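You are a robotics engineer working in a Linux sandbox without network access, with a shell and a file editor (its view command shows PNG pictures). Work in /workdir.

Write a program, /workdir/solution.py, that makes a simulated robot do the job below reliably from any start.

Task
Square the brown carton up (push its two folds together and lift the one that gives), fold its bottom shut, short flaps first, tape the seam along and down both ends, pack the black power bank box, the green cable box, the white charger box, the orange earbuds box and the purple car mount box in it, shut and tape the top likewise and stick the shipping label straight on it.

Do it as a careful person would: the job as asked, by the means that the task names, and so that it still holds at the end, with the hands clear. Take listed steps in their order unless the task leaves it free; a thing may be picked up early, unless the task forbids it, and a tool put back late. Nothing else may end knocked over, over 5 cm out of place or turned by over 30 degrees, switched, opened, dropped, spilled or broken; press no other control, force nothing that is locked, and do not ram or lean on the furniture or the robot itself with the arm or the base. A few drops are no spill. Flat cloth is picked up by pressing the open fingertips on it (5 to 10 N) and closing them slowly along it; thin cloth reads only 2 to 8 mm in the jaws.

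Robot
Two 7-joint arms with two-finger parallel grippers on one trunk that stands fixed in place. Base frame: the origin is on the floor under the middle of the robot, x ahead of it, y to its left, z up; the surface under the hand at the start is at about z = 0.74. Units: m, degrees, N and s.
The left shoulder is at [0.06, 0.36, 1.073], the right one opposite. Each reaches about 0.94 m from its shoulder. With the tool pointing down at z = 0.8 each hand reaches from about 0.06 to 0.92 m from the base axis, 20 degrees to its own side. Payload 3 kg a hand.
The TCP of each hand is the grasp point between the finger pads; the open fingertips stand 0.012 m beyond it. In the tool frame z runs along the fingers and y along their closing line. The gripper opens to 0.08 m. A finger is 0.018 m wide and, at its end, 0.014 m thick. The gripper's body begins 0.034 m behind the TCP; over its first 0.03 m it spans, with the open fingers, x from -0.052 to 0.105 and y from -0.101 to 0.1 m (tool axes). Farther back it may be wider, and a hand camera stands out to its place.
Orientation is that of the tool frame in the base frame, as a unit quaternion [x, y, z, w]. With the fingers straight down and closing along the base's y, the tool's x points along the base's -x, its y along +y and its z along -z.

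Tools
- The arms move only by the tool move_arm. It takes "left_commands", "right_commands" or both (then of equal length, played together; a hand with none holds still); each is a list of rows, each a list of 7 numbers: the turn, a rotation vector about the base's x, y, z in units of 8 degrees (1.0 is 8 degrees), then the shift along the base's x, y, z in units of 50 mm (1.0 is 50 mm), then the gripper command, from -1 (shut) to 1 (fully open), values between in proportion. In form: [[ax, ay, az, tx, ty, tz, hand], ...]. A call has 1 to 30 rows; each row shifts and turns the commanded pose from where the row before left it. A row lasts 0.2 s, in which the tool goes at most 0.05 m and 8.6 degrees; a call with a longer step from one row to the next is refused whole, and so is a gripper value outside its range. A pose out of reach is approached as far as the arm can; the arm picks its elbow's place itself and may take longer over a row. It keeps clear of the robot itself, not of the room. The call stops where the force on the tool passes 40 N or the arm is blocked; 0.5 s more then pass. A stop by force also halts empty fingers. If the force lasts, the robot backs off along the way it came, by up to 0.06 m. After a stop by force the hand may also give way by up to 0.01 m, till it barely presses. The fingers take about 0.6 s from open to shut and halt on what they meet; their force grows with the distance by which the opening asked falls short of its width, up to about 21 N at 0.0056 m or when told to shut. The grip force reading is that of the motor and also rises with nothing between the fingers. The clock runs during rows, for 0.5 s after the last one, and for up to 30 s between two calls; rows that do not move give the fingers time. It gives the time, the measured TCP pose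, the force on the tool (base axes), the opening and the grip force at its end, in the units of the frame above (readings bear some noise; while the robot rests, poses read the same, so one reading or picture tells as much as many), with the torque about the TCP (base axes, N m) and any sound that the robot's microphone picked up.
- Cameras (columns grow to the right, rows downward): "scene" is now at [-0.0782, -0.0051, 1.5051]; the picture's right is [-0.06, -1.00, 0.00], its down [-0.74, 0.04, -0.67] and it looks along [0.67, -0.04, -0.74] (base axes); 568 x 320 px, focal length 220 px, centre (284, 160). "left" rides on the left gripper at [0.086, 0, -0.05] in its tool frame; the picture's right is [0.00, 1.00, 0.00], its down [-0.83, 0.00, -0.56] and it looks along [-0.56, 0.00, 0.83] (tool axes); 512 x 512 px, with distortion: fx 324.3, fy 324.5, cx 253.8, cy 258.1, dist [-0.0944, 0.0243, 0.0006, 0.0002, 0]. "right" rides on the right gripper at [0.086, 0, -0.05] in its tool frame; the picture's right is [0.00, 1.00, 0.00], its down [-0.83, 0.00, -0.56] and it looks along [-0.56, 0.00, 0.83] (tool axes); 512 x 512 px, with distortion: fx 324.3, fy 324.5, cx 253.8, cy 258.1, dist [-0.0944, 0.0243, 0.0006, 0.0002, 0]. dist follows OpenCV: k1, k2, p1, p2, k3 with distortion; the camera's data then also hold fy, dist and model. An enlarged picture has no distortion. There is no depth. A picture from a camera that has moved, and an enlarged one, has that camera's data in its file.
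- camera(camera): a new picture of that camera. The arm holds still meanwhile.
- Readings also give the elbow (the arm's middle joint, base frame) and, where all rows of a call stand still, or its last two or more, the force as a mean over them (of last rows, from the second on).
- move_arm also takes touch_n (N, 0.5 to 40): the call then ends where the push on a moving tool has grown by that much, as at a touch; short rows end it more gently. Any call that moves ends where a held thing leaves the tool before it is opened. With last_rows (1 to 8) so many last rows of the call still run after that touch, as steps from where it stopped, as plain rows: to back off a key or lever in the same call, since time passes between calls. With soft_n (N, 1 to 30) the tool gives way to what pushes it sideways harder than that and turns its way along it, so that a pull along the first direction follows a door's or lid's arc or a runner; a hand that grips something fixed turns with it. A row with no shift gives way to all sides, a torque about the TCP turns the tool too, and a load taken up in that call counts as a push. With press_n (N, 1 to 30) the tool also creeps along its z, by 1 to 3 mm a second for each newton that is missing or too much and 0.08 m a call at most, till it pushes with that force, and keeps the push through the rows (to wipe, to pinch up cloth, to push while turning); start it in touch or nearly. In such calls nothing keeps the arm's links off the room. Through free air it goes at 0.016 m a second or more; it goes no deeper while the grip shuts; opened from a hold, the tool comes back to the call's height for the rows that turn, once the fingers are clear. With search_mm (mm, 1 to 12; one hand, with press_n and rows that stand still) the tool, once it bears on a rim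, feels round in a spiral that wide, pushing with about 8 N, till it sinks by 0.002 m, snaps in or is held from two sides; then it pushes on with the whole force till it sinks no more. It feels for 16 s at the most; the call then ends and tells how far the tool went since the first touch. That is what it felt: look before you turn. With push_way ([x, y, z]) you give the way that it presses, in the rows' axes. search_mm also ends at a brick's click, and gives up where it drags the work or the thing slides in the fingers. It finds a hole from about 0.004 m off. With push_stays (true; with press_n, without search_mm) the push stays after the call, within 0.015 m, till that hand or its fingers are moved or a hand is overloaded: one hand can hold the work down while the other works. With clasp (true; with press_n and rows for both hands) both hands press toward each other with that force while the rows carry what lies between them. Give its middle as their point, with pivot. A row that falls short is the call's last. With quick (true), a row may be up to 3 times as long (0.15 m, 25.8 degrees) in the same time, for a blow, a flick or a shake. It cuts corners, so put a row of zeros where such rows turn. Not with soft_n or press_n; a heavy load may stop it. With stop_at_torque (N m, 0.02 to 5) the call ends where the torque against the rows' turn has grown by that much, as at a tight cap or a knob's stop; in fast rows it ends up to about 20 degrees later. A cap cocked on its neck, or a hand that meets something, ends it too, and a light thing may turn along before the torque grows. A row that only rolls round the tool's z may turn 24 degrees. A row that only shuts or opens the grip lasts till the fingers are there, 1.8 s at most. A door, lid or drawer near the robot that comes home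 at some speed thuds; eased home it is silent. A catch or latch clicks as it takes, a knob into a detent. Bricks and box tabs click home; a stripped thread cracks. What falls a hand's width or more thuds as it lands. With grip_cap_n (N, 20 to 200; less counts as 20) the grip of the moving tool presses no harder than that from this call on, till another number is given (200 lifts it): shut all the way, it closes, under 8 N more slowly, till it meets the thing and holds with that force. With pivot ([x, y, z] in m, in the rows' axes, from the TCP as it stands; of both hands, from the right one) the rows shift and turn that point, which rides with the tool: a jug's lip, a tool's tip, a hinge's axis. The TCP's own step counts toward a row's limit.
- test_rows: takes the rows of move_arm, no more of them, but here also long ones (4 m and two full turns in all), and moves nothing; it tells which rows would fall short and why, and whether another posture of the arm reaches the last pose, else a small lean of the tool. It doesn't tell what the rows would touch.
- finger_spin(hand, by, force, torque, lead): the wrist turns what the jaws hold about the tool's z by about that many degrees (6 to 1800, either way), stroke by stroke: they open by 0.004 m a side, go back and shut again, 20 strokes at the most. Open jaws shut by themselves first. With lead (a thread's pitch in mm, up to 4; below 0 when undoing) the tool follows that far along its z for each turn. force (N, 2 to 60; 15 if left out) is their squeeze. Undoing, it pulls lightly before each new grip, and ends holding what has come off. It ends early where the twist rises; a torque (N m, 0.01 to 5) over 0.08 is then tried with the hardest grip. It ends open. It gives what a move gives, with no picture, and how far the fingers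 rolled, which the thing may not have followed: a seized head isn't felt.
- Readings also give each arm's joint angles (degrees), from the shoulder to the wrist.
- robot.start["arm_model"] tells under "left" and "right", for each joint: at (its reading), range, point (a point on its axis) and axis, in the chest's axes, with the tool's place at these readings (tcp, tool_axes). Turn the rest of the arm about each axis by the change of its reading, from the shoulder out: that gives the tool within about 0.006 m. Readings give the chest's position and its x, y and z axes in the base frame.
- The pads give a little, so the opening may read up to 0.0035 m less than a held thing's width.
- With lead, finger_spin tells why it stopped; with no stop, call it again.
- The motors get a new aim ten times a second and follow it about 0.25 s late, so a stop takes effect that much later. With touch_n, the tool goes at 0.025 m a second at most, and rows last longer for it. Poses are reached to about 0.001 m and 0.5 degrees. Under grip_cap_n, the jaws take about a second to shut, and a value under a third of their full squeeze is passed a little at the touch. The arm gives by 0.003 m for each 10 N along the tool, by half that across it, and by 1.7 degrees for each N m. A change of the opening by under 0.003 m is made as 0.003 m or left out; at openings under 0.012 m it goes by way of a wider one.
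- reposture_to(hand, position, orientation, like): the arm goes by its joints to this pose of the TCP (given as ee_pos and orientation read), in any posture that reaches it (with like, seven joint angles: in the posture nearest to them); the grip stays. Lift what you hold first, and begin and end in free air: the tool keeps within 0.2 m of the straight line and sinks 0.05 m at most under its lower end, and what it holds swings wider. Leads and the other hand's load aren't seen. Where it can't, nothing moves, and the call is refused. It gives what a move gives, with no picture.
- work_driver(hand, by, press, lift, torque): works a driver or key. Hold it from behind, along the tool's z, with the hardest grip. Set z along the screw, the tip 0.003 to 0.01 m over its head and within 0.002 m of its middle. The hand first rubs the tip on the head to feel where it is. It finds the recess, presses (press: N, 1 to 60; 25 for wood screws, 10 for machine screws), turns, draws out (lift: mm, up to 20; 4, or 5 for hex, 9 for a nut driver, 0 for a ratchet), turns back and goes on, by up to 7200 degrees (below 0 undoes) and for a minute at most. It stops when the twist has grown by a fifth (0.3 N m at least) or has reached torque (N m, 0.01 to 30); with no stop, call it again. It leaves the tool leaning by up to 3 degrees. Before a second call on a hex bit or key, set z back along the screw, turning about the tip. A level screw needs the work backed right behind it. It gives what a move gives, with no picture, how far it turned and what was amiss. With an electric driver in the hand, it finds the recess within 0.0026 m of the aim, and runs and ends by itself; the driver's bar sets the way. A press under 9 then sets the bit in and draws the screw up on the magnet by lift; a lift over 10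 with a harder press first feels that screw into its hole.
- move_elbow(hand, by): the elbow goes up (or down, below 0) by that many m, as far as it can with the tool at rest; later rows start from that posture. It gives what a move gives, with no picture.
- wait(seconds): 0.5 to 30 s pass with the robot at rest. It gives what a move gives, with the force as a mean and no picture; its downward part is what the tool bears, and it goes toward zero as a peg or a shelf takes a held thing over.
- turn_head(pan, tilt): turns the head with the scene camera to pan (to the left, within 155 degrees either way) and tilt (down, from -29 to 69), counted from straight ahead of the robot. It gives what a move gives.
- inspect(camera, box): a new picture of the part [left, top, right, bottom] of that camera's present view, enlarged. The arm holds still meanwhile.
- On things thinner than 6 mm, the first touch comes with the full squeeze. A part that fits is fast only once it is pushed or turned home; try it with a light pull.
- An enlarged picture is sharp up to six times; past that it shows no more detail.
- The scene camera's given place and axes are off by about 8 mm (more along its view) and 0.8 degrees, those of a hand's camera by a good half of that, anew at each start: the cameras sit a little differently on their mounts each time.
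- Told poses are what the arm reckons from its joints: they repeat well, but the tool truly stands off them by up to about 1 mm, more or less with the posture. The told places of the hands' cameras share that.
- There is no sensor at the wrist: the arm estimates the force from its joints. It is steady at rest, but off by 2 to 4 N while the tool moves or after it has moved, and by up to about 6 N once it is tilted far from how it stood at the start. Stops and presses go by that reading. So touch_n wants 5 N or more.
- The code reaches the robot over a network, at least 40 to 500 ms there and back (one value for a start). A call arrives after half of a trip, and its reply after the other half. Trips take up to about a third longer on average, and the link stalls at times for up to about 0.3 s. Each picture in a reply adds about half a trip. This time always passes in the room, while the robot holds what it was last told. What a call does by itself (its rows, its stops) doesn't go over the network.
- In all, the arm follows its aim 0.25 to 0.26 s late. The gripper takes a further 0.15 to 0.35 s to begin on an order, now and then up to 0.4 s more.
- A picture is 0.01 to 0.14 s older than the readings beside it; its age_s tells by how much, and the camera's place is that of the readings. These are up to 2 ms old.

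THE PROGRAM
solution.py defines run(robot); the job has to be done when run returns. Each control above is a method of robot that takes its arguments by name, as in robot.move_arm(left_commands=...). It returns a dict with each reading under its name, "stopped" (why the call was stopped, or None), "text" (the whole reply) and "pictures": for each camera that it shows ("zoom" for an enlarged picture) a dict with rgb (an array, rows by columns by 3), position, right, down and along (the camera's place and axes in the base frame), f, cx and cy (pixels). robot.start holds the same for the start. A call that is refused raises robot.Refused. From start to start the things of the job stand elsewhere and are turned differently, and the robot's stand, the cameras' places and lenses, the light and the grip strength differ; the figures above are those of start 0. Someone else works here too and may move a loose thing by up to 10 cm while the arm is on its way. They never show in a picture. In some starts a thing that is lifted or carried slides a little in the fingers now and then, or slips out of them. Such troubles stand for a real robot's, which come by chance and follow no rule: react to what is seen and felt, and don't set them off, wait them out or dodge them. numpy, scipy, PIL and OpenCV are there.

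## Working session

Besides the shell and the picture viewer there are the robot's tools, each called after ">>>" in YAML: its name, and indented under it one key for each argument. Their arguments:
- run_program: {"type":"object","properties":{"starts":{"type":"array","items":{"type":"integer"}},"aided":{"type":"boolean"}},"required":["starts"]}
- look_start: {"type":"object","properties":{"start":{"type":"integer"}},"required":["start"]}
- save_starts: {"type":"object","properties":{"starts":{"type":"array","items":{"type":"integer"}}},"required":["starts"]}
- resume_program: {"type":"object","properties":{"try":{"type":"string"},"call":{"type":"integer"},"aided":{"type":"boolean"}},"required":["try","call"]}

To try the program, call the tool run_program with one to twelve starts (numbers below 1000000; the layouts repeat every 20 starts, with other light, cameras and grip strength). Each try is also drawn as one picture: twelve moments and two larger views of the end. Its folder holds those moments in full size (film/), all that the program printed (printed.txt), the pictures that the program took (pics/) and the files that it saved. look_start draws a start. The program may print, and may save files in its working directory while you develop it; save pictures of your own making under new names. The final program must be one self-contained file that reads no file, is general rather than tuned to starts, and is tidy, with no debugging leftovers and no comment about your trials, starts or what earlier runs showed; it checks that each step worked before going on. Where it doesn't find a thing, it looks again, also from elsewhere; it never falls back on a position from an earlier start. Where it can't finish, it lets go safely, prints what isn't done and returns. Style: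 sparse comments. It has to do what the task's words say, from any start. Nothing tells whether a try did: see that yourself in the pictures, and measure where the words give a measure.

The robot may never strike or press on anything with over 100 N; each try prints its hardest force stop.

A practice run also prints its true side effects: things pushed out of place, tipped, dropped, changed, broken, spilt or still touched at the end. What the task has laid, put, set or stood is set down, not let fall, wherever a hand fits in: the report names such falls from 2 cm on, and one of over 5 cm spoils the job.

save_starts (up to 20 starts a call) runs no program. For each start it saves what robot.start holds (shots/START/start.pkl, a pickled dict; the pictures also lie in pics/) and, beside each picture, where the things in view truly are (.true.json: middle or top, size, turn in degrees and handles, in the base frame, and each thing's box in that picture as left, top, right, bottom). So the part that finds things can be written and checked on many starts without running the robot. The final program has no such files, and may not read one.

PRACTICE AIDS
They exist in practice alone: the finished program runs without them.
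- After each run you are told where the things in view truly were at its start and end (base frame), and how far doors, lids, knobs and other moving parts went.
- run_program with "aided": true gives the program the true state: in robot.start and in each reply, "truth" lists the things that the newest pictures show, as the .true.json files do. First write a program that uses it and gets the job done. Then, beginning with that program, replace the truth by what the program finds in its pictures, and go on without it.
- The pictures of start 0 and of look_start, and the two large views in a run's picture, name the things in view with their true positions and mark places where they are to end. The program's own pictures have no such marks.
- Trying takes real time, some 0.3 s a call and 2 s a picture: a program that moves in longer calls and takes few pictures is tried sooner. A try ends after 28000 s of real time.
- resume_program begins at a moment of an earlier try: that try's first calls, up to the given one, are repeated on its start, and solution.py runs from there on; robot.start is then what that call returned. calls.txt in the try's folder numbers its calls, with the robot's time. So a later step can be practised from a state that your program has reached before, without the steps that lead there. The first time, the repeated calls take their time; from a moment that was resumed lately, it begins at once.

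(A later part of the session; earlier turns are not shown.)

```bash
cd /workdir; sed -n 1,330p dev/p2_vision.py
```

```text
from p1_core import *

TABLE = 0.74
END, SIDE, HINGE, TOP = 0.1138, 0.0787, 0.077, 0.0025
ROLLER = np.array([0.1415, -0.0505, 0])
BOXES = {'black power bank box': (0.056, 0.1, 0.028), 'green cable box': (0.042, 0.1, 0.024),
         'white charger box': (0.052, 0.07, 0.034), 'orange earbuds box': (0.052, 0.052, 0.03),
         'purple car mount box': (0.05, 0.062, 0.034)}
CAMERAS = (*HANDS, 'scene')
# log green, log red over green, log blue over green; and their spreads
COLOURS = {'black': ((4.2, 0.02, 0), (0.6, 0.1, 0.1)), 'green': ((4.9, -0.6, -0.36), (0.7, 0.3, 0.2)),
           'white': ((5.5, 0.02, -0.02), (0.25, 0.07, 0.07)), 'orange': ((4.9, 0.52, -0.95), (0.7, 0.18, 0.3)),
           'purple': ((4.6, 0.38, 0.3), (0.7, 0.2, 0.16)), 'red': ((4.4, 0.8, -0.06), (0.7, 0.25, 0.12)),
           'brown': ((4.9, 0.23, -0.3), (0.4, 0.08, 0.09)), 'blue': ((5.1, -0.08, 0.06), (0.4, 0.06, 0.06))}


class View:
    """A picture with its camera's place; fix is the shift and turn by which the camera sits off its mount."""

    def __init__(self, camera, picture, fix=np.zeros(6), screens=()):
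        self.camera, self.rgb, self.screens = camera, picture['rgb'], list(screens)
        self.size = np.array(self.rgb.shape[1::-1])
        self.f = np.array([picture['f'], picture.get('fy') or picture['f']])
        self.centre = np.array([picture['cx'], picture['cy']]) - 0.5
        self.dist = np.zeros(5) if picture.get('dist') is None else np.array(picture['dist'], float)
        self.told = pose(picture['position'], np.column_stack([picture[k] for k in ('right', 'down', 'along')]))
        self.log = cv2.GaussianBlur(np.log(self.rgb.astype(np.float32) + 12), (0, 0), 0.7)
        self.mend(fix)

    def mend(self, fix):
        self.pose = self.told @ pose(fix[:3], Rotation.from_rotvec(fix[3:]).as_matrix())
        self.origin = self.pose[:3, 3]

    def pixels(self, points):
        """Where points show; those far out of the picture get a place outside it."""
        x, y, z = np.moveaxis((points - self.origin) @ self.pose[:3, :3], -1, 0)
        x, y = np.clip([x, y] / np.maximum(z, 1e-4), -1.7, 1.7)
        (k1, k2, p1, p2, _), r = self.dist, x * x + y * y
        s = 1 + r * (k1 + r * k2)
        return np.stack([x * s + 2 * p1 * x * y + p2 * (r + 2 * x * x), y * s + 2 * p2 * x * y + p1 * (r + 2 * y * y)], -1) * self.f + self.centre

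    def rays(self, pixels):
        xy = cv2.undistortPoints(((pixels - self.centre) / self.f)[:, None], np.eye(3), self.dist)[:, 0]
        return unit(np.c_[xy, np.ones(len(xy))])

    def shows(self, pixels, margin=2):
        return ((pixels > margin) & (pixels < self.size - 1 - margin)).all(-1)

    def sample(self, pixels):
        """Log colours at pixels (rows, columns, 2); not a number outside the picture."""
        return cv2.remap(self.log, pixels.astype(np.float32), None, cv2.INTER_LINEAR, borderValue=(np.nan,) * 3)


def calibrate(views):
    """How each camera sits off its mount: rays to features that two views share have to meet."""
    def features(view):
        found, looks = sift.detectAndCompute(cv2.cvtColor(view.rgb, cv2.COLOR_RGB2GRAY), None)
        if len(found) < 8:
            return np.zeros((2, 3)), np.zeros((2, 128))
        return view.rays(np.array([k.pt for k in found])), np.sqrt(looks / looks.sum(1, keepdims=True))

    def meet(a, ra, b, rb):
        n, d = np.cross(ra, rb), b - a
        s = np.sum(n * n, 1) + 1e-12
        ta, tb = (np.sum(np.cross(d, r) * n, 1) / s for r in (rb, ra))
        return np.sum(d * n, 1) / np.sqrt(s) / (np.hypot(ta, tb) + 1e-9), ta, tb

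    def placed(poses, index, rays):
        return poses[index, :3, 3], np.einsum('nij,nj->ni', poses[index, :3, :3], rays)

    def misses(x):
        for view in views:
            view.mend(x.reshape(3, 6)[CAMERAS.index(view.camera)])
        poses = np.array([view.pose for view in views])
        return meet(*placed(poses, first, ra), *placed(poses, second, rb))[0]

    sift, pairs = cv2.SIFT_create(1200, contrastThreshold=0.015, enable_precise_upscale=True), []
    seen = [features(view) for view in views]
    for i, j in combinations(range(len(views)), 2):
        A, B, alike = views[i].told, views[j].told, seen[i][1] @ seen[j][1].T
        best, top = alike.argmax(1), np.partition(alike, -2)[:, -2:]
        ok = (alike.argmax(0)[best] == np.arange(len(best))) & (1 - top[:, 1] < 0.7 * (1 - top[:, 0]))
        ra, rb = seen[i][0][ok], seen[j][0][best[ok]]
        miss, ta, tb = meet(A[:3, 3], ra @ A[:3, :3].T, B[:3, 3], rb @ B[:3, :3].T)
        ok = (abs(miss) < 0.03) & (np.minimum(ta, tb) > 0.17) & (ta < 2)
        if apart(A, B)[0] > 0.04 and ok.sum() >= 6:
            pairs += [(i, j, a, b, min(1, 5 / np.sqrt(ok.sum()))) for a, b in zip(ra[ok], rb[ok])]
    if len(pairs) < 200:
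        raise Stuck('the cameras share too little to be calibrated')
    first, second, ra, rb, weight = map(np.array, zip(*pairs))
    x, spread = np.zeros(18), np.repeat([0.003, 0.005, 0.003, 0.005, 0.006, 0.009], 3)
    for scale in (0.01, 0.004, 0.002, 0.0015):
        def costs(x):
            e = misses(x) / scale
            return np.r_[weight * np.sign(e) * np.sqrt(np.log1p(e * e)), x / spread]
        x = least_squares(costs, x, x_scale=spread, max_nfev=8).x
    misses(x)
    return dict(zip(CAMERAS, x.reshape(3, 6)))


# ---- models: lists of prisms, each a pose and a shape (corners counterclockwise, half the height)

def prism(T, corners, z, x=0, y=0):
    return T @ pose([x, y, sum(z) / 2]), (corners, (z[1] - z[0]) / 2)


def block(T, x, y, z):
    a, b = (x[1] - x[0]) / 2, (y[1] - y[0]) / 2
    return prism(T, ((a, b), (-a, b), (-a, -b), (a, -b)), z, sum(x) / 2, sum(y) / 2)


def disc(T, x, y, radius, z):
    angles = np.linspace(0, 360, 16 if radius > 0.02 else 8, endpoint=False)
    return prism(T, tuple(zip(radius * cosd(angles), radius * sind(angles))), z, x, y)


@lru_cache(maxsize=500)
def outline(shape):
    """A prism's edges in short pieces, and the normals and offsets of its faces."""
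    corners, h = np.array(shape[0]), shape[1]
    after = np.roll(corners, -1, 0)
    lines = [((*p, z), (*q, z)) for p, q in zip(corners, after) for z in {h, -h}]
    lines += [((*p, -h), (*p, h)) for p in corners if len(corners) == 4]
    pieces = []
    for p, q in np.array(lines):
        if norm(q - p) > 0.007:
            marks = np.linspace(p, q, int(norm(q - p) / 0.025) + 2)
            pieces += zip(marks, marks[1:])
    normals = np.cross(unit(np.c_[after - corners, np.zeros(len(corners))]), Z)
    return np.array(pieces), np.vstack([normals, Z, -Z]), np.r_[np.sum(normals[:, :2] * corners, 1), h, h]


def pieces_of(solids):
    return np.concatenate([at(T, outline(shape)[0]) for T, shape in solids])


def hidden(origin, points, solids):
    covered, reach = np.zeros(len(points), bool), norm(points - origin, axis=1)
    for T, shape in solids:
        _, normals, offsets = outline(shape)
        normals = normals @ T[:3, :3].T
        rate = unit(origin - points) @ normals.T
        t = (offsets - (points - T[:3, 3]) @ normals.T) / np.where(rate == 0, 1e-9, rate)
        enter, leave = np.where(rate < 0, t, 0).max(1), np.where(rate < 0, np.inf, t).min(1)
        covered |= np.minimum(leave, reach) - np.maximum(enter, 0) > 0.001
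    return covered


def clearance(points, solids):
    return min((at(inv(T), points) @ outline(shape)[1].T - outline(shape)[2]).max(-1).min() for T, shape in solids)


def panel(T, length, inset, upper, lower):
    """A wall of the carton with its flaps; T is at its upper rim, with x outward."""
    thick, wide = (-0.0018, 0.0018), (0.0025 - length / 2, length / 2 - 0.0025)
    return [block(T, thick, (-length / 2, length / 2), (inset - 0.101, -inset)),
            block(T @ pose(-inset * Z, turn(Y, -upper)), thick, wide, (0, 0.0755)),
            block(T @ pose((inset - 0.101) * Z, turn(Y, lower)), thick, wide, (-0.0755, 0))]


def carton_model(K, shear, flaps, lower):
    """The flaps are the left, right, near and far one; lower is the fold of those underneath."""
    across = 0.0767 * np.array([-sind(shear), cosd(shear), 0])
    walls = ((across, 90, 0.2215, 0), (-across, -90, 0.2215, 0),
             (-0.1115 * X, 180 + shear, 0.151, 0.004), (0.1115 * X, shear, 0.151, 0.004))
    return [solid for (p, yaw, length, inset), flap in zip(walls, flaps)
            for solid in panel(K @ flat(*p, yaw), length, inset, flap, lower)]


def blank_model(C, opened=0):
    """The flat carton; once it has been worked on, it stays open by some degrees."""
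    rise = 0.0745 * np.array([0, -cosd(opened), sind(opened)])
    walls = ((0, 0.0018, 0), (-0.1115, 0.0042, 1), (0, 0.0108, 2), (0.1105, 0.008, 1))
    return [solid for y, z, k in walls for solid in panel(C @ pose([0.0505, y, z] + k * rise, turn(X, -opened * (k == 1)) @ turn(Y, 90)),
                                                          *((0.149, 0.004) if k == 1 else (0.2215, 0)), 0, 0)]


def gun_model(G):
    return [block(G, (-0.1525, -0.0235), (-0.027, -0.006), (-0.015, 0.015)), disc(G, 0.036, 0.0095, 0.0535, (-0.023, 0.025)),
            disc(G, 0.036, 0.0095, 0.037, (0.025, 0.0255)), disc(G, *ROLLER[:2], 0.012, (-0.025, 0.026))]


def fallen_gun_model(G):
    """The gun with the side plate that it usually lies on."""
    return gun_model(G) + [prism(G, ((-0.037, -0.032), (0.147, -0.052), (0.072, 0.0245), (-0.037, 0.0245)), (-0.0275, -0.0255))]


def slab(T, size):
    """A block whose top has its middle at T."""
    return block(T, (-size[1] / 2, size[1] / 2), (-size[0] / 2, size[0] / 2), (-size[2], 0))


def box_model(B, size):
    """A box, and the patterned band at the near end of its top."""
    return [slab(B, size), slab(B @ pose(-0.43 * size[1] * X), (size[0], 0.14 * size[1], 0))]


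def label_model(L, bend):
    """The outline of a label that hangs from its near end."""
    def across(T):
        return block(T, (0, 1e-5), (-0.038, 0.038), (0, 0))

    T = L @ pose(-0.057 * X)
    lines = [across(T)]
    for share in (0, 0.2, 0.41, 0.2, 0.13, 0.06):
        T = T @ pose(R=turn(Y, bend * share))
        lines += [block(T, (0, 0.019), (y, y + 1e-5), (0, 0)) for y in (-0.038, 0.038)]
        T = T @ pose(0.019 * X)
    return lines + [across(T)]


def hand_model(T, gap):
    fingers = [block(T @ pose(s * gap / 2 * Y, turn(Z, 90 - 90 * s)), (-0.011, 0.011), (0, wide), z)
               for s in SIDES for wide, z in ((0.017, (-0.012, 0.013)), (0.028, (-0.04, -0.012)))]
    return fingers + [block(T, (-0.033, 0.028), (-0.103, 0.103), (-0.11, -0.034)), disc(T, 0, 0, 0.055, (-0.3, -0.11))]


def arm_model(arm, joints, T, gap):
    points = arm.chain(joints)[1]
    return hand_model(T, gap) + [disc(pose(p, aim(q - p, [0.3, 0.5, 0.8])), 0, 0, 0.075, (-0.05, round(norm(q - p), 2) + 0.05))
                                 for p, q in ((points[1], points[3]), (points[3], points[5]))]


def moved(T, p):
    return T @ flat(p[0], p[1], 0, p[2])


# ---- fitting

def edges_near(views, model, p, spans, reach):
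    """For each piece of edge in sight: the picture's contrast across it, and the pixels it shifts with each parameter."""
    solids = model(p)
    ends = pieces_of(solids)
    middles = np.array([ends.mean(1)] + [pieces_of(model(p + 0.01 * step)).mean(1) for step in np.diag(spans)])
    found = []
    for view in views:
        pixels = view.pixels(ends)
        along = pixels[:, 1] - pixels[:, 0]
        ok = view.shows(pixels).all(1) & (norm(along, axis=1) > 3.5)
        ok[ok] = ~hidden(view.origin, middles[0, ok], solids + view.screens)
        if ok.any():
            normals, shifts = unit(along[ok]) @ [[0, 1], [-1, 0]], view.pixels(middles[:, ok])
            spots = view.pixels(np.linspace(*ends[ok].swapaxes(0, 1), 8, axis=1)[:, 1:-1])
            found.append((view, spots, normals, 100 * np.einsum('kni,ni->nk', shifts[1:] - shifts[0], normals)))
    if not found:
        return np.zeros((0, 3)), np.zeros((0, len(p)))
    slopes = np.concatenate([f[3] for f in found])
    radius = int(min(70, 5 + reach * np.percentile(norm(slopes, axis=1), 90)))
    steps, contrast = np.arange(-radius - 1, radius + 2), []
    for view, spots, normals, _ in found:
        line = spots[:, :, None] + normals[:, None, None] * steps[:, None]
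        colours = view.sample(line.reshape(len(line), -1, 2)).reshape(*line.shape[:3], 3).mean(1)
        contrast.append(np.nan_to_num(norm(colours[:, 2:] - colours[:, :-2], axis=-1)))
    return np.concatenate(contrast), slopes


def fit(views, model, guess, spans, reaches=(1, 0.35, 0, 0)):
    """Moves a model's edges onto those in the views, within spans of the guess. Gives also the share that met one."""
    guess, spans = np.array(guess, float), np.array(spans, float)
    u, n, share = np.zeros(len(guess)), len(guess), 0
    for reach in reaches:
        contrast, slopes = edges_near(views, model, guess + u * spans, spans, reach)
        if len(slopes) < 4:
            return guess, 0
        rows, t = np.arange(len(slopes)), np.arange(contrast.shape[1]) - contrast.shape[1] // 2
        before, after = np.roll(contrast, 1, 1), np.roll(contrast, -1, 1)
        peaks = contrast ** 2 / (contrast ** 2 + 0.1 ** 2) * ((contrast >= before) & (contrast > after))
        peaks[:, [0, -1]] = 0
        step = np.zeros(n)
        if reach:
            # try a grid of poses, then each joint of the model by itself
            ramp = t / (2.5 + 0.3 * reach * norm(slopes, axis=1))[:, None]
            near = np.maximum(np.maximum.accumulate(peaks + ramp, 1) - ramp, np.maximum.accumulate((peaks - ramp)[:, ::-1], 1)[:, ::-1] + ramp)
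            grid = np.array(list(product(np.linspace(-1, 1, 9), repeat=min(n, 3)))) @ np.eye(n)[:3]
            for moves in [grid] + [np.outer(np.linspace(-1, 1, 17), axis) for axis in np.eye(n)[3:]] + [0.25 * grid]:
                tries = step + reach * moves
                index = np.clip(np.rint(tries @ slopes.T).astype(int) - t[0], 0, len(t) - 1)
                step = tries[np.argmax(np.maximum(near[rows, index], 0).sum(1) - 0.5 * np.sum((u + tries) ** 2, 1))]
        else:
            exact = t + 0.5 * (after - before) / np.maximum(2 * contrast - before - after, 1e-6)
            for width in (3, 2, 1.5):
                pull = peaks * np.exp(-0.5 * ((exact - (slopes @ step)[:, None]) / width) ** 2)
                weight, goal = pull.max(1), exact[rows, pull.argmax(1)]
                step = np.linalg.solve(slopes.T * weight @ slopes + 4 * np.eye(n), slopes.T @ (weight * goal) - 4 * u)
            share = weight.mean()
        u += step
    return guess + u * spans, share


def search(views, model, guess, spans, rings=1, merit=lambda solids: 0):
    """The best fit from a grid of guesses over the first two parameters, and its score."""
    def scored(start, *reaches):
        p, share = fit(views, model, start, spans, *reaches)
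        return p, share + merit(model(p))

    grid = np.array(list(product(range(-rings, rings + 1), repeat=2))) @ np.diag(spans)[:2] * 1.25
    return scored(max((scored(guess + offset) for offset in grid), key=lambda f: f[1])[0], (0.35, 0, 0))


def standing_out(views, solid):
    """How well a block's outline parts one even ground from other colours inside it."""
    (T, (base, height)), scores = solid, []
    for view in views:
        rims = []
        for margin in (0.005, -0.004):
            corners = view.pixels(at(T, np.array(list(product(SIDES, repeat=3))) * [*np.add(base[0], margin), height]))
            hull = cv2.convexHull(corners.astype(np.float32))[:, 0]
            spots = np.concatenate([np.linspace(p, q, int(norm(q - p) / 3) + 1) for p, q in zip(hull, np.roll(hull, 1, 0))])
            rims.append(tones(view.sample(spots[None])[0]))
        if not np.isnan(rims[0]).any() and not hidden(view.origin, T[None, :3, 3], view.screens)[0]:
            outer, inner = (np.exp(-0.5 * np.sum(((rim - np.median(rims[0], 0)) / [0.35, 0.06, 0.06]) ** 2, 1)) for rim in rims)
            scores.append(outer.mean() - inner.mean())
    return np.mean(scores) if scores else 0


class Plan:
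    """A part of the table as seen from above, for things of one height: the median of all views."""
    CELL = 0.0025

    def __init__(self, views, z, xs, ys):
        self.z, self.corner, layers = z, np.array([xs[0], ys[0]]), []
        coarse = [int(np.ptp(r) / self.CELL / 4) + 1 for r in (xs, ys)]
        grid = np.dstack(np.meshgrid(*[np.arange(n) * 4 + 1.5 for n in coarse])) * self.CELL + self.corner
        points = np.dstack([grid, np.full(grid.shape[:2], z)])
        for view in views:
            pixels = view.pixels(points).astype(np.float32)
            pixels[hidden(view.origin, points.reshape(-1, 3), view.screens).reshape(grid.shape[:2])] = np.nan
            layers.append(view.sample(np.nan_to_num(cv2.resize(pixels, None, fx=4, fy=4), nan=-9)))
        layers = np.sort(layers, 0)
        count = np.sum(~np.isnan(layers), 0)[None]
```

```bash
cd /workdir; sed -n 330,680p dev/p2_vision.py
```

```text
        count = np.sum(~np.isnan(layers), 0)[None]
        self.log = sum(np.take_along_axis(layers, k // 2, 0)[0] for k in (count - 1, count)) / 2

    @staticmethod
    def edges(image, axis, along):
        """How plain an edge is that lies across that axis, over a stretch of along."""
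        rise = np.nan_to_num(np.roll(image, 1, axis) - np.roll(image, -1, axis))[..., :3]
        rise = cv2.transform(cv2.blur(rise, np.minimum(along, 9)) ** 2, np.ones((1, 3)))
        return cv2.blur(cv2.dilate(rise / (rise + 0.1 ** 2), None), along)

    def front(self):
        """The x of the plainest edge that runs from side to side."""
        rise = norm(np.nan_to_num(self.log[:, 4:] - self.log[:, :-4]), axis=-1)
        return self.corner[0] + self.CELL * (2 + np.argmax(np.percentile(rise, 35, axis=0)))

    def find(self, size, yaws, colour, keep=3):
        """The likeliest poses of a rectangle, by its edges and its colour."""
        (w, l), whole, found = np.rint(np.array(size[:2]) / self.CELL).astype(int), np.array(self.log.shape[1::-1]), []
        image = np.dstack([self.log, np.nan_to_num(likeness(self.log, colour))])
        for yaw in yaws:
            R = turn(Z, yaw)[:2, :2]
            box = np.ceil(abs(R.T) @ whole).astype(int)
            M = np.c_[R, whole / 2 - R @ box / 2]
            turned = cv2.warpAffine(image, M, box, flags=cv2.INTER_LINEAR | cv2.WARP_INVERSE_MAP, borderValue=(np.nan,) * 3 + (0,))
            inside, around = (cv2.boxFilter(turned[..., 3], -1, (l + k, w + k), normalize=False) for k in (0, 8))
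            score = 4 * (inside / (l * w) - (around - inside) / (8 * (l + w + 8)))
            for axis, along, half in ((1, (1, w), l // 2), (0, (l, 1), w // 2)):
                side = self.edges(turned, axis, along)
                score += np.roll(side, half, axis) + np.roll(side, -half, axis)
            for _ in range(keep):
                _, best, _, spot = cv2.minMaxLoc(score)
                found.append((best, flat(*(M @ [*spot, 1] * self.CELL + self.corner), self.z, yaw)))
                cv2.circle(score, spot, 6, 0, -1)
        kept = []
        for _, T in sorted(found, key=lambda f: -f[0]):
            if len(kept) < keep and not any(close(T, other, 0.015, 20) for other in kept):
                kept.append(T)
        return kept


def tones(log):
    r, g, b = np.moveaxis(log, -1, 0)
    return np.stack([g, r - g, b - g], -1)


def likeness(log, colour):
    """How near log colours are to a colour, from 0 to 1."""
    middle, spread = np.array(COLOURS[colour], np.float32)
    return np.exp(-0.5 * np.sum(((tones(log) - middle) / spread) ** 2, -1))


def colour_share(views, points, colour):
    """The share of points that show a colour, in the view that shows the most."""
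    return max(np.mean((likeness(view.sample(view.pixels(points[None]))[0], colour) > 0.2) & ~hidden(view.origin, points, view.screens))
               for view in views)


def across_seam(view, K, x, z):
    """The colours on a line that crosses the seam's at x, z."""
    middle = np.array([x, 0, z])
    if hidden(view.origin, at(K, [middle]), view.screens + [slab(K, (2 * SIDE, 2 * END - 0.004, 0.1))])[0]:
        return np.zeros((51, 3))
    points = middle + np.linspace(-0.005, 0.005, 7)[:, None, None] * (X if z > 0 else Z) + np.linspace(-0.05, 0.05, 51)[:, None] * Y
    return view.sample(view.pixels(at(K, points))).mean(0)


def tape_edges(row):
    """The contrast of two edges a tape's width apart."""
    step = np.nan_to_num(norm(row[4:] + row[3:-1] - row[1:-3] - row[:-4], axis=1)) / 2
    return max(np.minimum(step[:-k], step[k:]).max() for k in (23, 24, 25))


class Thing:
    """Something on the table: a coloured rectangle at some height gives guesses, its model the exact place."""
    SPANS = (0.012, 0.008, 4)

    def __init__(self, name, colour, size, z, least, model=None, offsets=(pose(),), yaws=range(-42, 43, 3)):
        self.name, self.colour, self.size, self.z, self.least = name, colour, size, z, least
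        self.model, self.offsets, self.yaws = model or (lambda T: [slab(T, size)]), offsets, yaws
        self.place = self.home = None

    def near(self, views, T, rings=1, **options):
        p, score = search(views, lambda p: self.model(moved(T, p)), np.zeros(3), self.SPANS, rings, **options)
        return moved(T, p), score

    def within(self, views, xs, ys, rings=0):
        guesses = Plan(views, self.z, xs, ys).find(self.size, self.yaws, self.colour)
        return max((self.near(views, T @ offset, rings) for T in guesses for offset in self.offsets), key=lambda f: f[1])

    def take(self, place, score):
        if score < self.least:
            raise Stuck(f'the {self.name} is not in sight')
        self.place = place
        return place

    def register(self, views, xs, ys):
        self.home = self.take(*self.within(views, xs, ys))
        return self.home


class Box(Thing):
    def __init__(self, name, size, mat, banded=True):
        super().__init__(name, name.split()[0], size, mat.z + size[2], 0.85, partial(box_model, size=size) if banded else None,
                         (pose(), flat(0, 0, 0, 180))[:1 + banded], range(-90, 90, 6))
        self.mat = mat

    def tipped(self):
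        w, l, h = self.size
        return [Box(self.name, size, self.mat, False) for size in {(h, l, w), (h, w, l)}]

    def on_mat(self, T):
        return (abs(at(inv(self.mat.place), T[:3, 3])[:2]) < np.divide(self.mat.size[1::-1], 2)).all()

    def near(self, views, T, rings=1):
        T = flat(*T[:2, 3], (self.mat.z if self.on_mat(T) else TABLE) + self.size[2], yaw_of(T))
        return super().near(views, T, rings, merit=lambda solids: standing_out(views, solids[0]))

    def within(self, views, xs, ys, rings=1):
        return super().within(views, xs, ys, rings)


class Blank(Thing):
    def __init__(self):
        super().__init__('flat carton', 'brown', (0.37, 0.253), TABLE + 0.009, 0.37, blank_model, [pose([0, 0.075, -0.009])])

    def near(self, views, T, rings=1):
        fits = [search(views, lambda p: blank_model(moved(T, p), opened), np.zeros(3), self.SPANS, rings) for opened in (0, 3, 5.5, 8)]
        p, score = max(fits, key=lambda f: f[1])
        return moved(T, p), score


class Gun(Thing):
    # roll, pitch and height of the handle: lying properly, upside down, on its roller, and rocked back or forth on its roll
    RESTS = ((0, 0, 0.029), (180, 0, 0.026), (90, 7, 0.018), (-90, 21, 0.033), (-90, -50, 0.165), (-90, -25, 0.13), (-90, 0, 0.08))

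    def __init__(self):
        super().__init__('tape gun', 'red', (0.025, 0.13), TABLE, 0.55, gun_model, yaws=range(-90, 90, 5))

    @staticmethod
    def roll(T):
        return 90 * round(np.arctan2(T[2, 1], T[2, 2]) / np.radians(90))

    def near(self, views, T, rings=1):
        def placed(p):
            return pose(T[:3, 3] + p[[0, 1, 3]], turn(Z, p[2]) @ turn(X, p[4]) @ turn(Y, p[5]) @ T[:3, :3])

        def merit(solids):
            return 0.3 * min(0, colour_share(views, at(solids[0][0], np.outer(np.linspace(-0.055, 0.045, 12), X)), 'red') - 0.5)

        if T[2, 2] > 0.999:
            return super().near(views, T, rings, merit=merit)
        p, score = search(views, lambda p: fallen_gun_model(placed(p)), np.zeros(6), (0.018, 0.018, 7, 0.004, 4, 8), rings, merit)
        return placed(p), score - 0.08

    def within(self, views, xs, ys, rings=0):
        best = None, -1
        for roll, pitch, height in self.RESTS:
            if best[1] < 0.7:
                guesses = Plan(views, TABLE + height + 0.016, xs, ys).find((0.025, 0.13 * cosd(pitch)), self.yaws, self.colour)
                rest = pose(-0.016 * Z, turn(Y, -pitch) @ turn(X, roll)) @ pose([0.088, 0.0165, 0])
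                best = max(best, *(self.near(views, T @ flat(0, 0, 0, yaw) @ rest, rings) for T in guesses for yaw in (0, 180)), key=lambda f: f[1])
        return best


class Eyes(Rig):
    """Knows where things are. K is the carton's frame: at the middle of its upper rim, x along the seam."""
    # x, y, z, yaw and pitch of the left hand; the right one mirrors them
    LOOKOUTS = ((0.38, 0.45, 1.15, 0, 0), (0.58, 0.33, 1.07, 170, 15), (0.55, 0.3, 1.05, 90, 25),
                (0.5, 0.3, 1.05, 45, -15), (0.52, 0.3, 1.05, 0, 25), (0.38, 0.2, 1.15, 0, 0))

    def __init__(self, robot):
        super().__init__(robot)
        self.head, self.fix = View('scene', robot.start['pictures']['scene']), dict.fromkeys(CAMERAS, np.zeros(6))
        self.mat = Thing('mat', 'blue', (0.23, 0.33, 0.008), TABLE + 0.008, 0.5)
        self.blank, self.gun = Blank(), Gun()
        self.label = Thing('label', 'white', (0.076, 0.114, 0), TABLE + 0.0755, 0.6)
        self.boxes = [Box(name, size, self.mat) for name, size in BOXES.items()]

    def look(self, *hands, centre=None, half=0.17):
        """Views from those hands, and from the head round a centre."""
        pictures = [(h, self.call('camera', camera=h)['pictures'][h]) for h in hands]
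        if centre is not None:
            reach = half * self.head.f / norm(centre - self.head.origin) * self.head.size / self.head.size[1]
            middle = np.clip(self.head.pixels(np.array(centre)), 20, self.head.size - 20)
            box = np.clip([middle - reach, middle + reach], 0, self.head.size).astype(int).ravel().tolist()
            pictures.append(('scene', self.call('inspect', camera='scene', box=box)['pictures']['zoom']))
        arms = [s for h in HANDS for s in arm_model(self.arms[h], self.joints(h), self.tcp(h), self.gap(h))]
        return [View(camera, picture, self.fix[camera], arms) for camera, picture in pictures]

    def tour(self, hands, lookouts, up=0):
        views = []
        for x, y, z, yaw, pitch in lookouts:
            self.go(**{h: pose([x, s * y, z + up], turn(Z, -s * yaw) @ turn(Y, pitch) @ DOWN) for h, s in zip(HANDS, SIDES) if h in hands})
            views += self.look(*hands)
        return views

    def survey(self):
        views = []
        for up in (0, 0.06):
            views += self.tour(HANDS, self.LOOKOUTS[:1], up)
            for centre in ([0.6, 0.25, 0.76], [0.6, -0.25, 0.76], [0.85, 0.05, 0.85]):
                views += self.look(centre=centre, half=0.2 + up)
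            views += self.tour(HANDS, self.LOOKOUTS[1:], up)
            try:
                return self.take_stock(views)
            except Stuck:
                if up:
                    raise

    def take_stock(self, views):
        self.fix = calibrate(views)
        M = self.mat.register(views, (0.2, 1), (0, 0.75))
        x, y = M[:2, 3]
        self.edge = Plan(views, TABLE, (max(x - 0.33, 0.25), x - 0.14), (-0.45, 0.5)).front() - 0.002
        xs = self.edge - 0.08, self.edge + 0.45
        self.bound = at(M, [self.edge + 0.12 - x, -self.mat.size[0] / 2, 0])[1]
        self.lane = np.clip(0, self.bound - 0.27, self.bound - 0.21)
        self.blank.register(views, xs, (y - 0.7, y - 0.03))
        self.gun.register(views, xs, (-0.75, y - 0.3))
        self.label.register(views, xs, (-0.8, self.gun.home[1, 3] + 0.05))
        for box in self.boxes:
            box.register(views, (x - 0.22, x + 0.22), (y - 0.17, y + 0.17))

    def see(self, thing, *hands, half=None):
        """Looks for a thing where it was; if it is not plainly there, round about."""
        x, y, z = thing.place[:3, 3]
        views = self.look(*hands, centre=half and [x, y, z], half=half)
        found = thing.near(views, thing.place)
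        if found[1] < 1.2 * thing.least or not close(found[0], thing.place, 0.01, 6):
            views += self.look(centre=[x, y, z], half=0.25)
            reach = 0.13 + max(thing.size)
            found = max(thing.near(views, found[0]), thing.within(views, (x - reach, x + reach), (y - reach, y + reach)), key=lambda f: f[1])
        return thing.take(*found)

    def scan(self, h, centre):
        """Views from several places over a hand's side of the table, and the ranges of x and y that they cover."""
        self.one(h, raised(self.cmd[h], 1.0))
        views = self.tour([h], self.LOOKOUTS[:1]) + self.look(centre=centre, half=0.3) + self.tour([h], self.LOOKOUTS[2:5], 0.03)
        return views, (self.edge - 0.08, self.edge + 0.5), (-0.3, 0.75) if h == 'left' else (-0.8, 0.3)

    def find(self, thing, h):
        with suppress(Stuck):
            return self.see(thing, h, half=0.17)
        return thing.take(*thing.within(*self.scan(h, thing.place[:3, 3])))

    def is_still_there(self, thing, h):
        T, views = thing.place, self.look(h, centre=thing.place[:3, 3])
        p, share = fit(views, lambda p: thing.model(moved(T, p)), np.zeros(3), (0.008, 0.006, 4))
        return share > 0.48 and close(moved(T, p), T, 0.007, 6)

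    def see_tube(self, T):
        """The opened carton lies on a short wall and leans; T is its middle once it is pushed upright."""
        def model(p):
            R = turn(X, p[3]) @ np.column_stack([Z, Y, -X])
            return carton_model(moved(T, p) @ pose([-0.0505, -0.007 - 0.1115 * sind(p[3]), 0.1115 * (cosd(p[3]) - 1)], R), p[3], [0] * 4, 0)

        views = self.look(*HANDS, centre=T[:3, 3])
        for rings in (1, 4):
            p, share = search(views, model, np.array([0, 0, 0, -18]), (0.015, 0.015, 4, 10), rings)
            if share > 0.48:
                return moved(T, p)
        raise Stuck('the carton has not opened to a tube')

    def see_carton(self, *expected, hands=HANDS):
        """Finds the carton; its flaps may stand anywhere between as they were and as expected."""
        def model(p):
            return carton_model(moved(K, p), p[3], p[4:], 0 if K[2, 3] > TABLE + 0.14 else 90)

        K, spans, expected = self.K, (0.02, 0.02, 6, 3, 12, 12, 12, 12), np.r_[expected, self.flaps[len(expected):]]
        others = [(4 + k, angle) for k, (a, b) in enumerate(zip(self.flaps, expected))
                  for angle in np.linspace(a, b, int(abs(a - b) / 22) + 1, endpoint=False)]
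        views = self.look(*hands, centre=K[:3, 3])
        for rings in (1, 4):
            p, share = search(views, model, np.r_[0, 0, 0, 0, expected], spans, rings)
            for k, angle in others:
                if abs(angle - p[k]) > 12:
                    other, better = fit(views, model, np.where(np.arange(8) == k, angle, p), np.r_[np.divide(spans[:4], 8), spans[4:]], (1, 0))
                    if better > share + 0.02:
                        p, share = other, better
            if share > 0.53 and norm(p[:2]) < 0.025:
                break
            views += self.look(centre=K[:3, 3], half=0.25) if rings == 1 else []
        if share < 0.43:
            raise Stuck('the carton is not in sight')
        self.K, self.flaps = moved(K, p), list(p[4:])
        return views

    def in_hand(self, droop=None):
        """The TCP in the gun's frame."""
        return pose(self.held, turn(Y, -(self.droop if droop is None else droop)) @ DOWN)

    def see_held_gun(self):
        def model(p):
            return gun_model(T @ inv(pose([p[1], p[4] - 0.0165, p[2]], turn(Z, -p[3]) @ turn(Y, -p[0]) @ DOWN)))

        T, (u, _, w) = self.tcp('right'), self.held
        views = self.look('right', centre=(T @ inv(self.in_hand()))[:3, 3], half=0.22)
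        fits = [fit(views, model, [droop, u + du, w, 0, 0], (8, 0.008, 0.005, 0.7, 0.002))
                for droop in (self.droop, -15, 0, 12, 24) for du in (0, -0.01)]
        p, share = max(fits, key=lambda f: f[1])
        if share < 0.45 or not self.holds('right', 0.022):
            raise Stuck('the tape gun does not sit in the hand')
        self.held, self.droop = np.array([p[1], -0.0165, p[2]]), p[0]

    def sees_inside(self, box):
        """Whether the carton's mouth shows enough of a box's colour."""
        views = self.see_carton(hands=['left'])
        x, y = np.meshgrid(np.arange(-0.1, 0.1, 0.0025), np.arange(-0.06, 0.07, 0.0025))
        points = at(self.K, np.dstack([x, y, np.full_like(x, -0.05)]))
        areas = [np.sum(likeness(view.sample(view.pixels(points)), box.colour) > 0.3) * 0.0025 ** 2 for view in views]
        return max(areas) > 0.18 * box.size[0] * box.size[1]

    def see_tape(self):
        """Whether the flaps stay shut, and whether tape shows at each of some spots along the seam and down the ends."""
        self.flaps[:2] = 50, 50
        views = self.see_carton(90, 90)
        along = [(x, 0.003) for x in np.linspace(-0.1, 0.1, 9)]
        rows = [across_seam(views[2], self.K, *spot) for spot in along]
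        if any(row[20:31].mean() < min(row[:6].mean(), row[-6:].mean()) - 0.45 for row in rows):
            self.flaps[:2] = np.minimum(self.flaps[:2], 55)
            return False, [False]
        self.flaps = [90] * 4
        self.go(self.K @ pose([0.095, 0.12, 0.08], aim(-Z, X + 0.7 * Y)), over=self.K[2, 3] + 0.16)
        views += self.look('left')
        self.park('left')
        return True, [max(tape_edges(across_seam(view, self.K, *spot)) for view in views) > 0.075
                      for spot in along + list(product((-END, END), (-0.015, -0.033)))]

    def see_held_label(self, S):
        """How the label hangs off the place S that it is meant for."""
        def model(p):
            return label_model(S @ flat(p[0], p[1], p[4], p[2]) @ pose(R=turn(X, p[5])), p[3])

        views = self.look('left', centre=S[:3, 3], half=0.12)
        p, share = max((search(views, model, np.array([0, 0, yaw, 21, 0.044, -16.5]), (0.005, 0.005, 5, 4, 0.002, 2))
                        for yaw in (0, -10, 10)), key=lambda f: f[1])
        if share < 0.55:
            raise Stuck('the label is not in the hand')
        return flat(p[0], p[1], 0, p[2]) if share > 0.78 else pose()

    def see_stuck_label(self, S):
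        T, share = self.label.near(self.look('left', centre=S[:3, 3], half=0.12), S)
        if share < 0.55 or not close(T, S, 0.02, 8):
            raise Stuck('the label does not lie straight on the carton')
```

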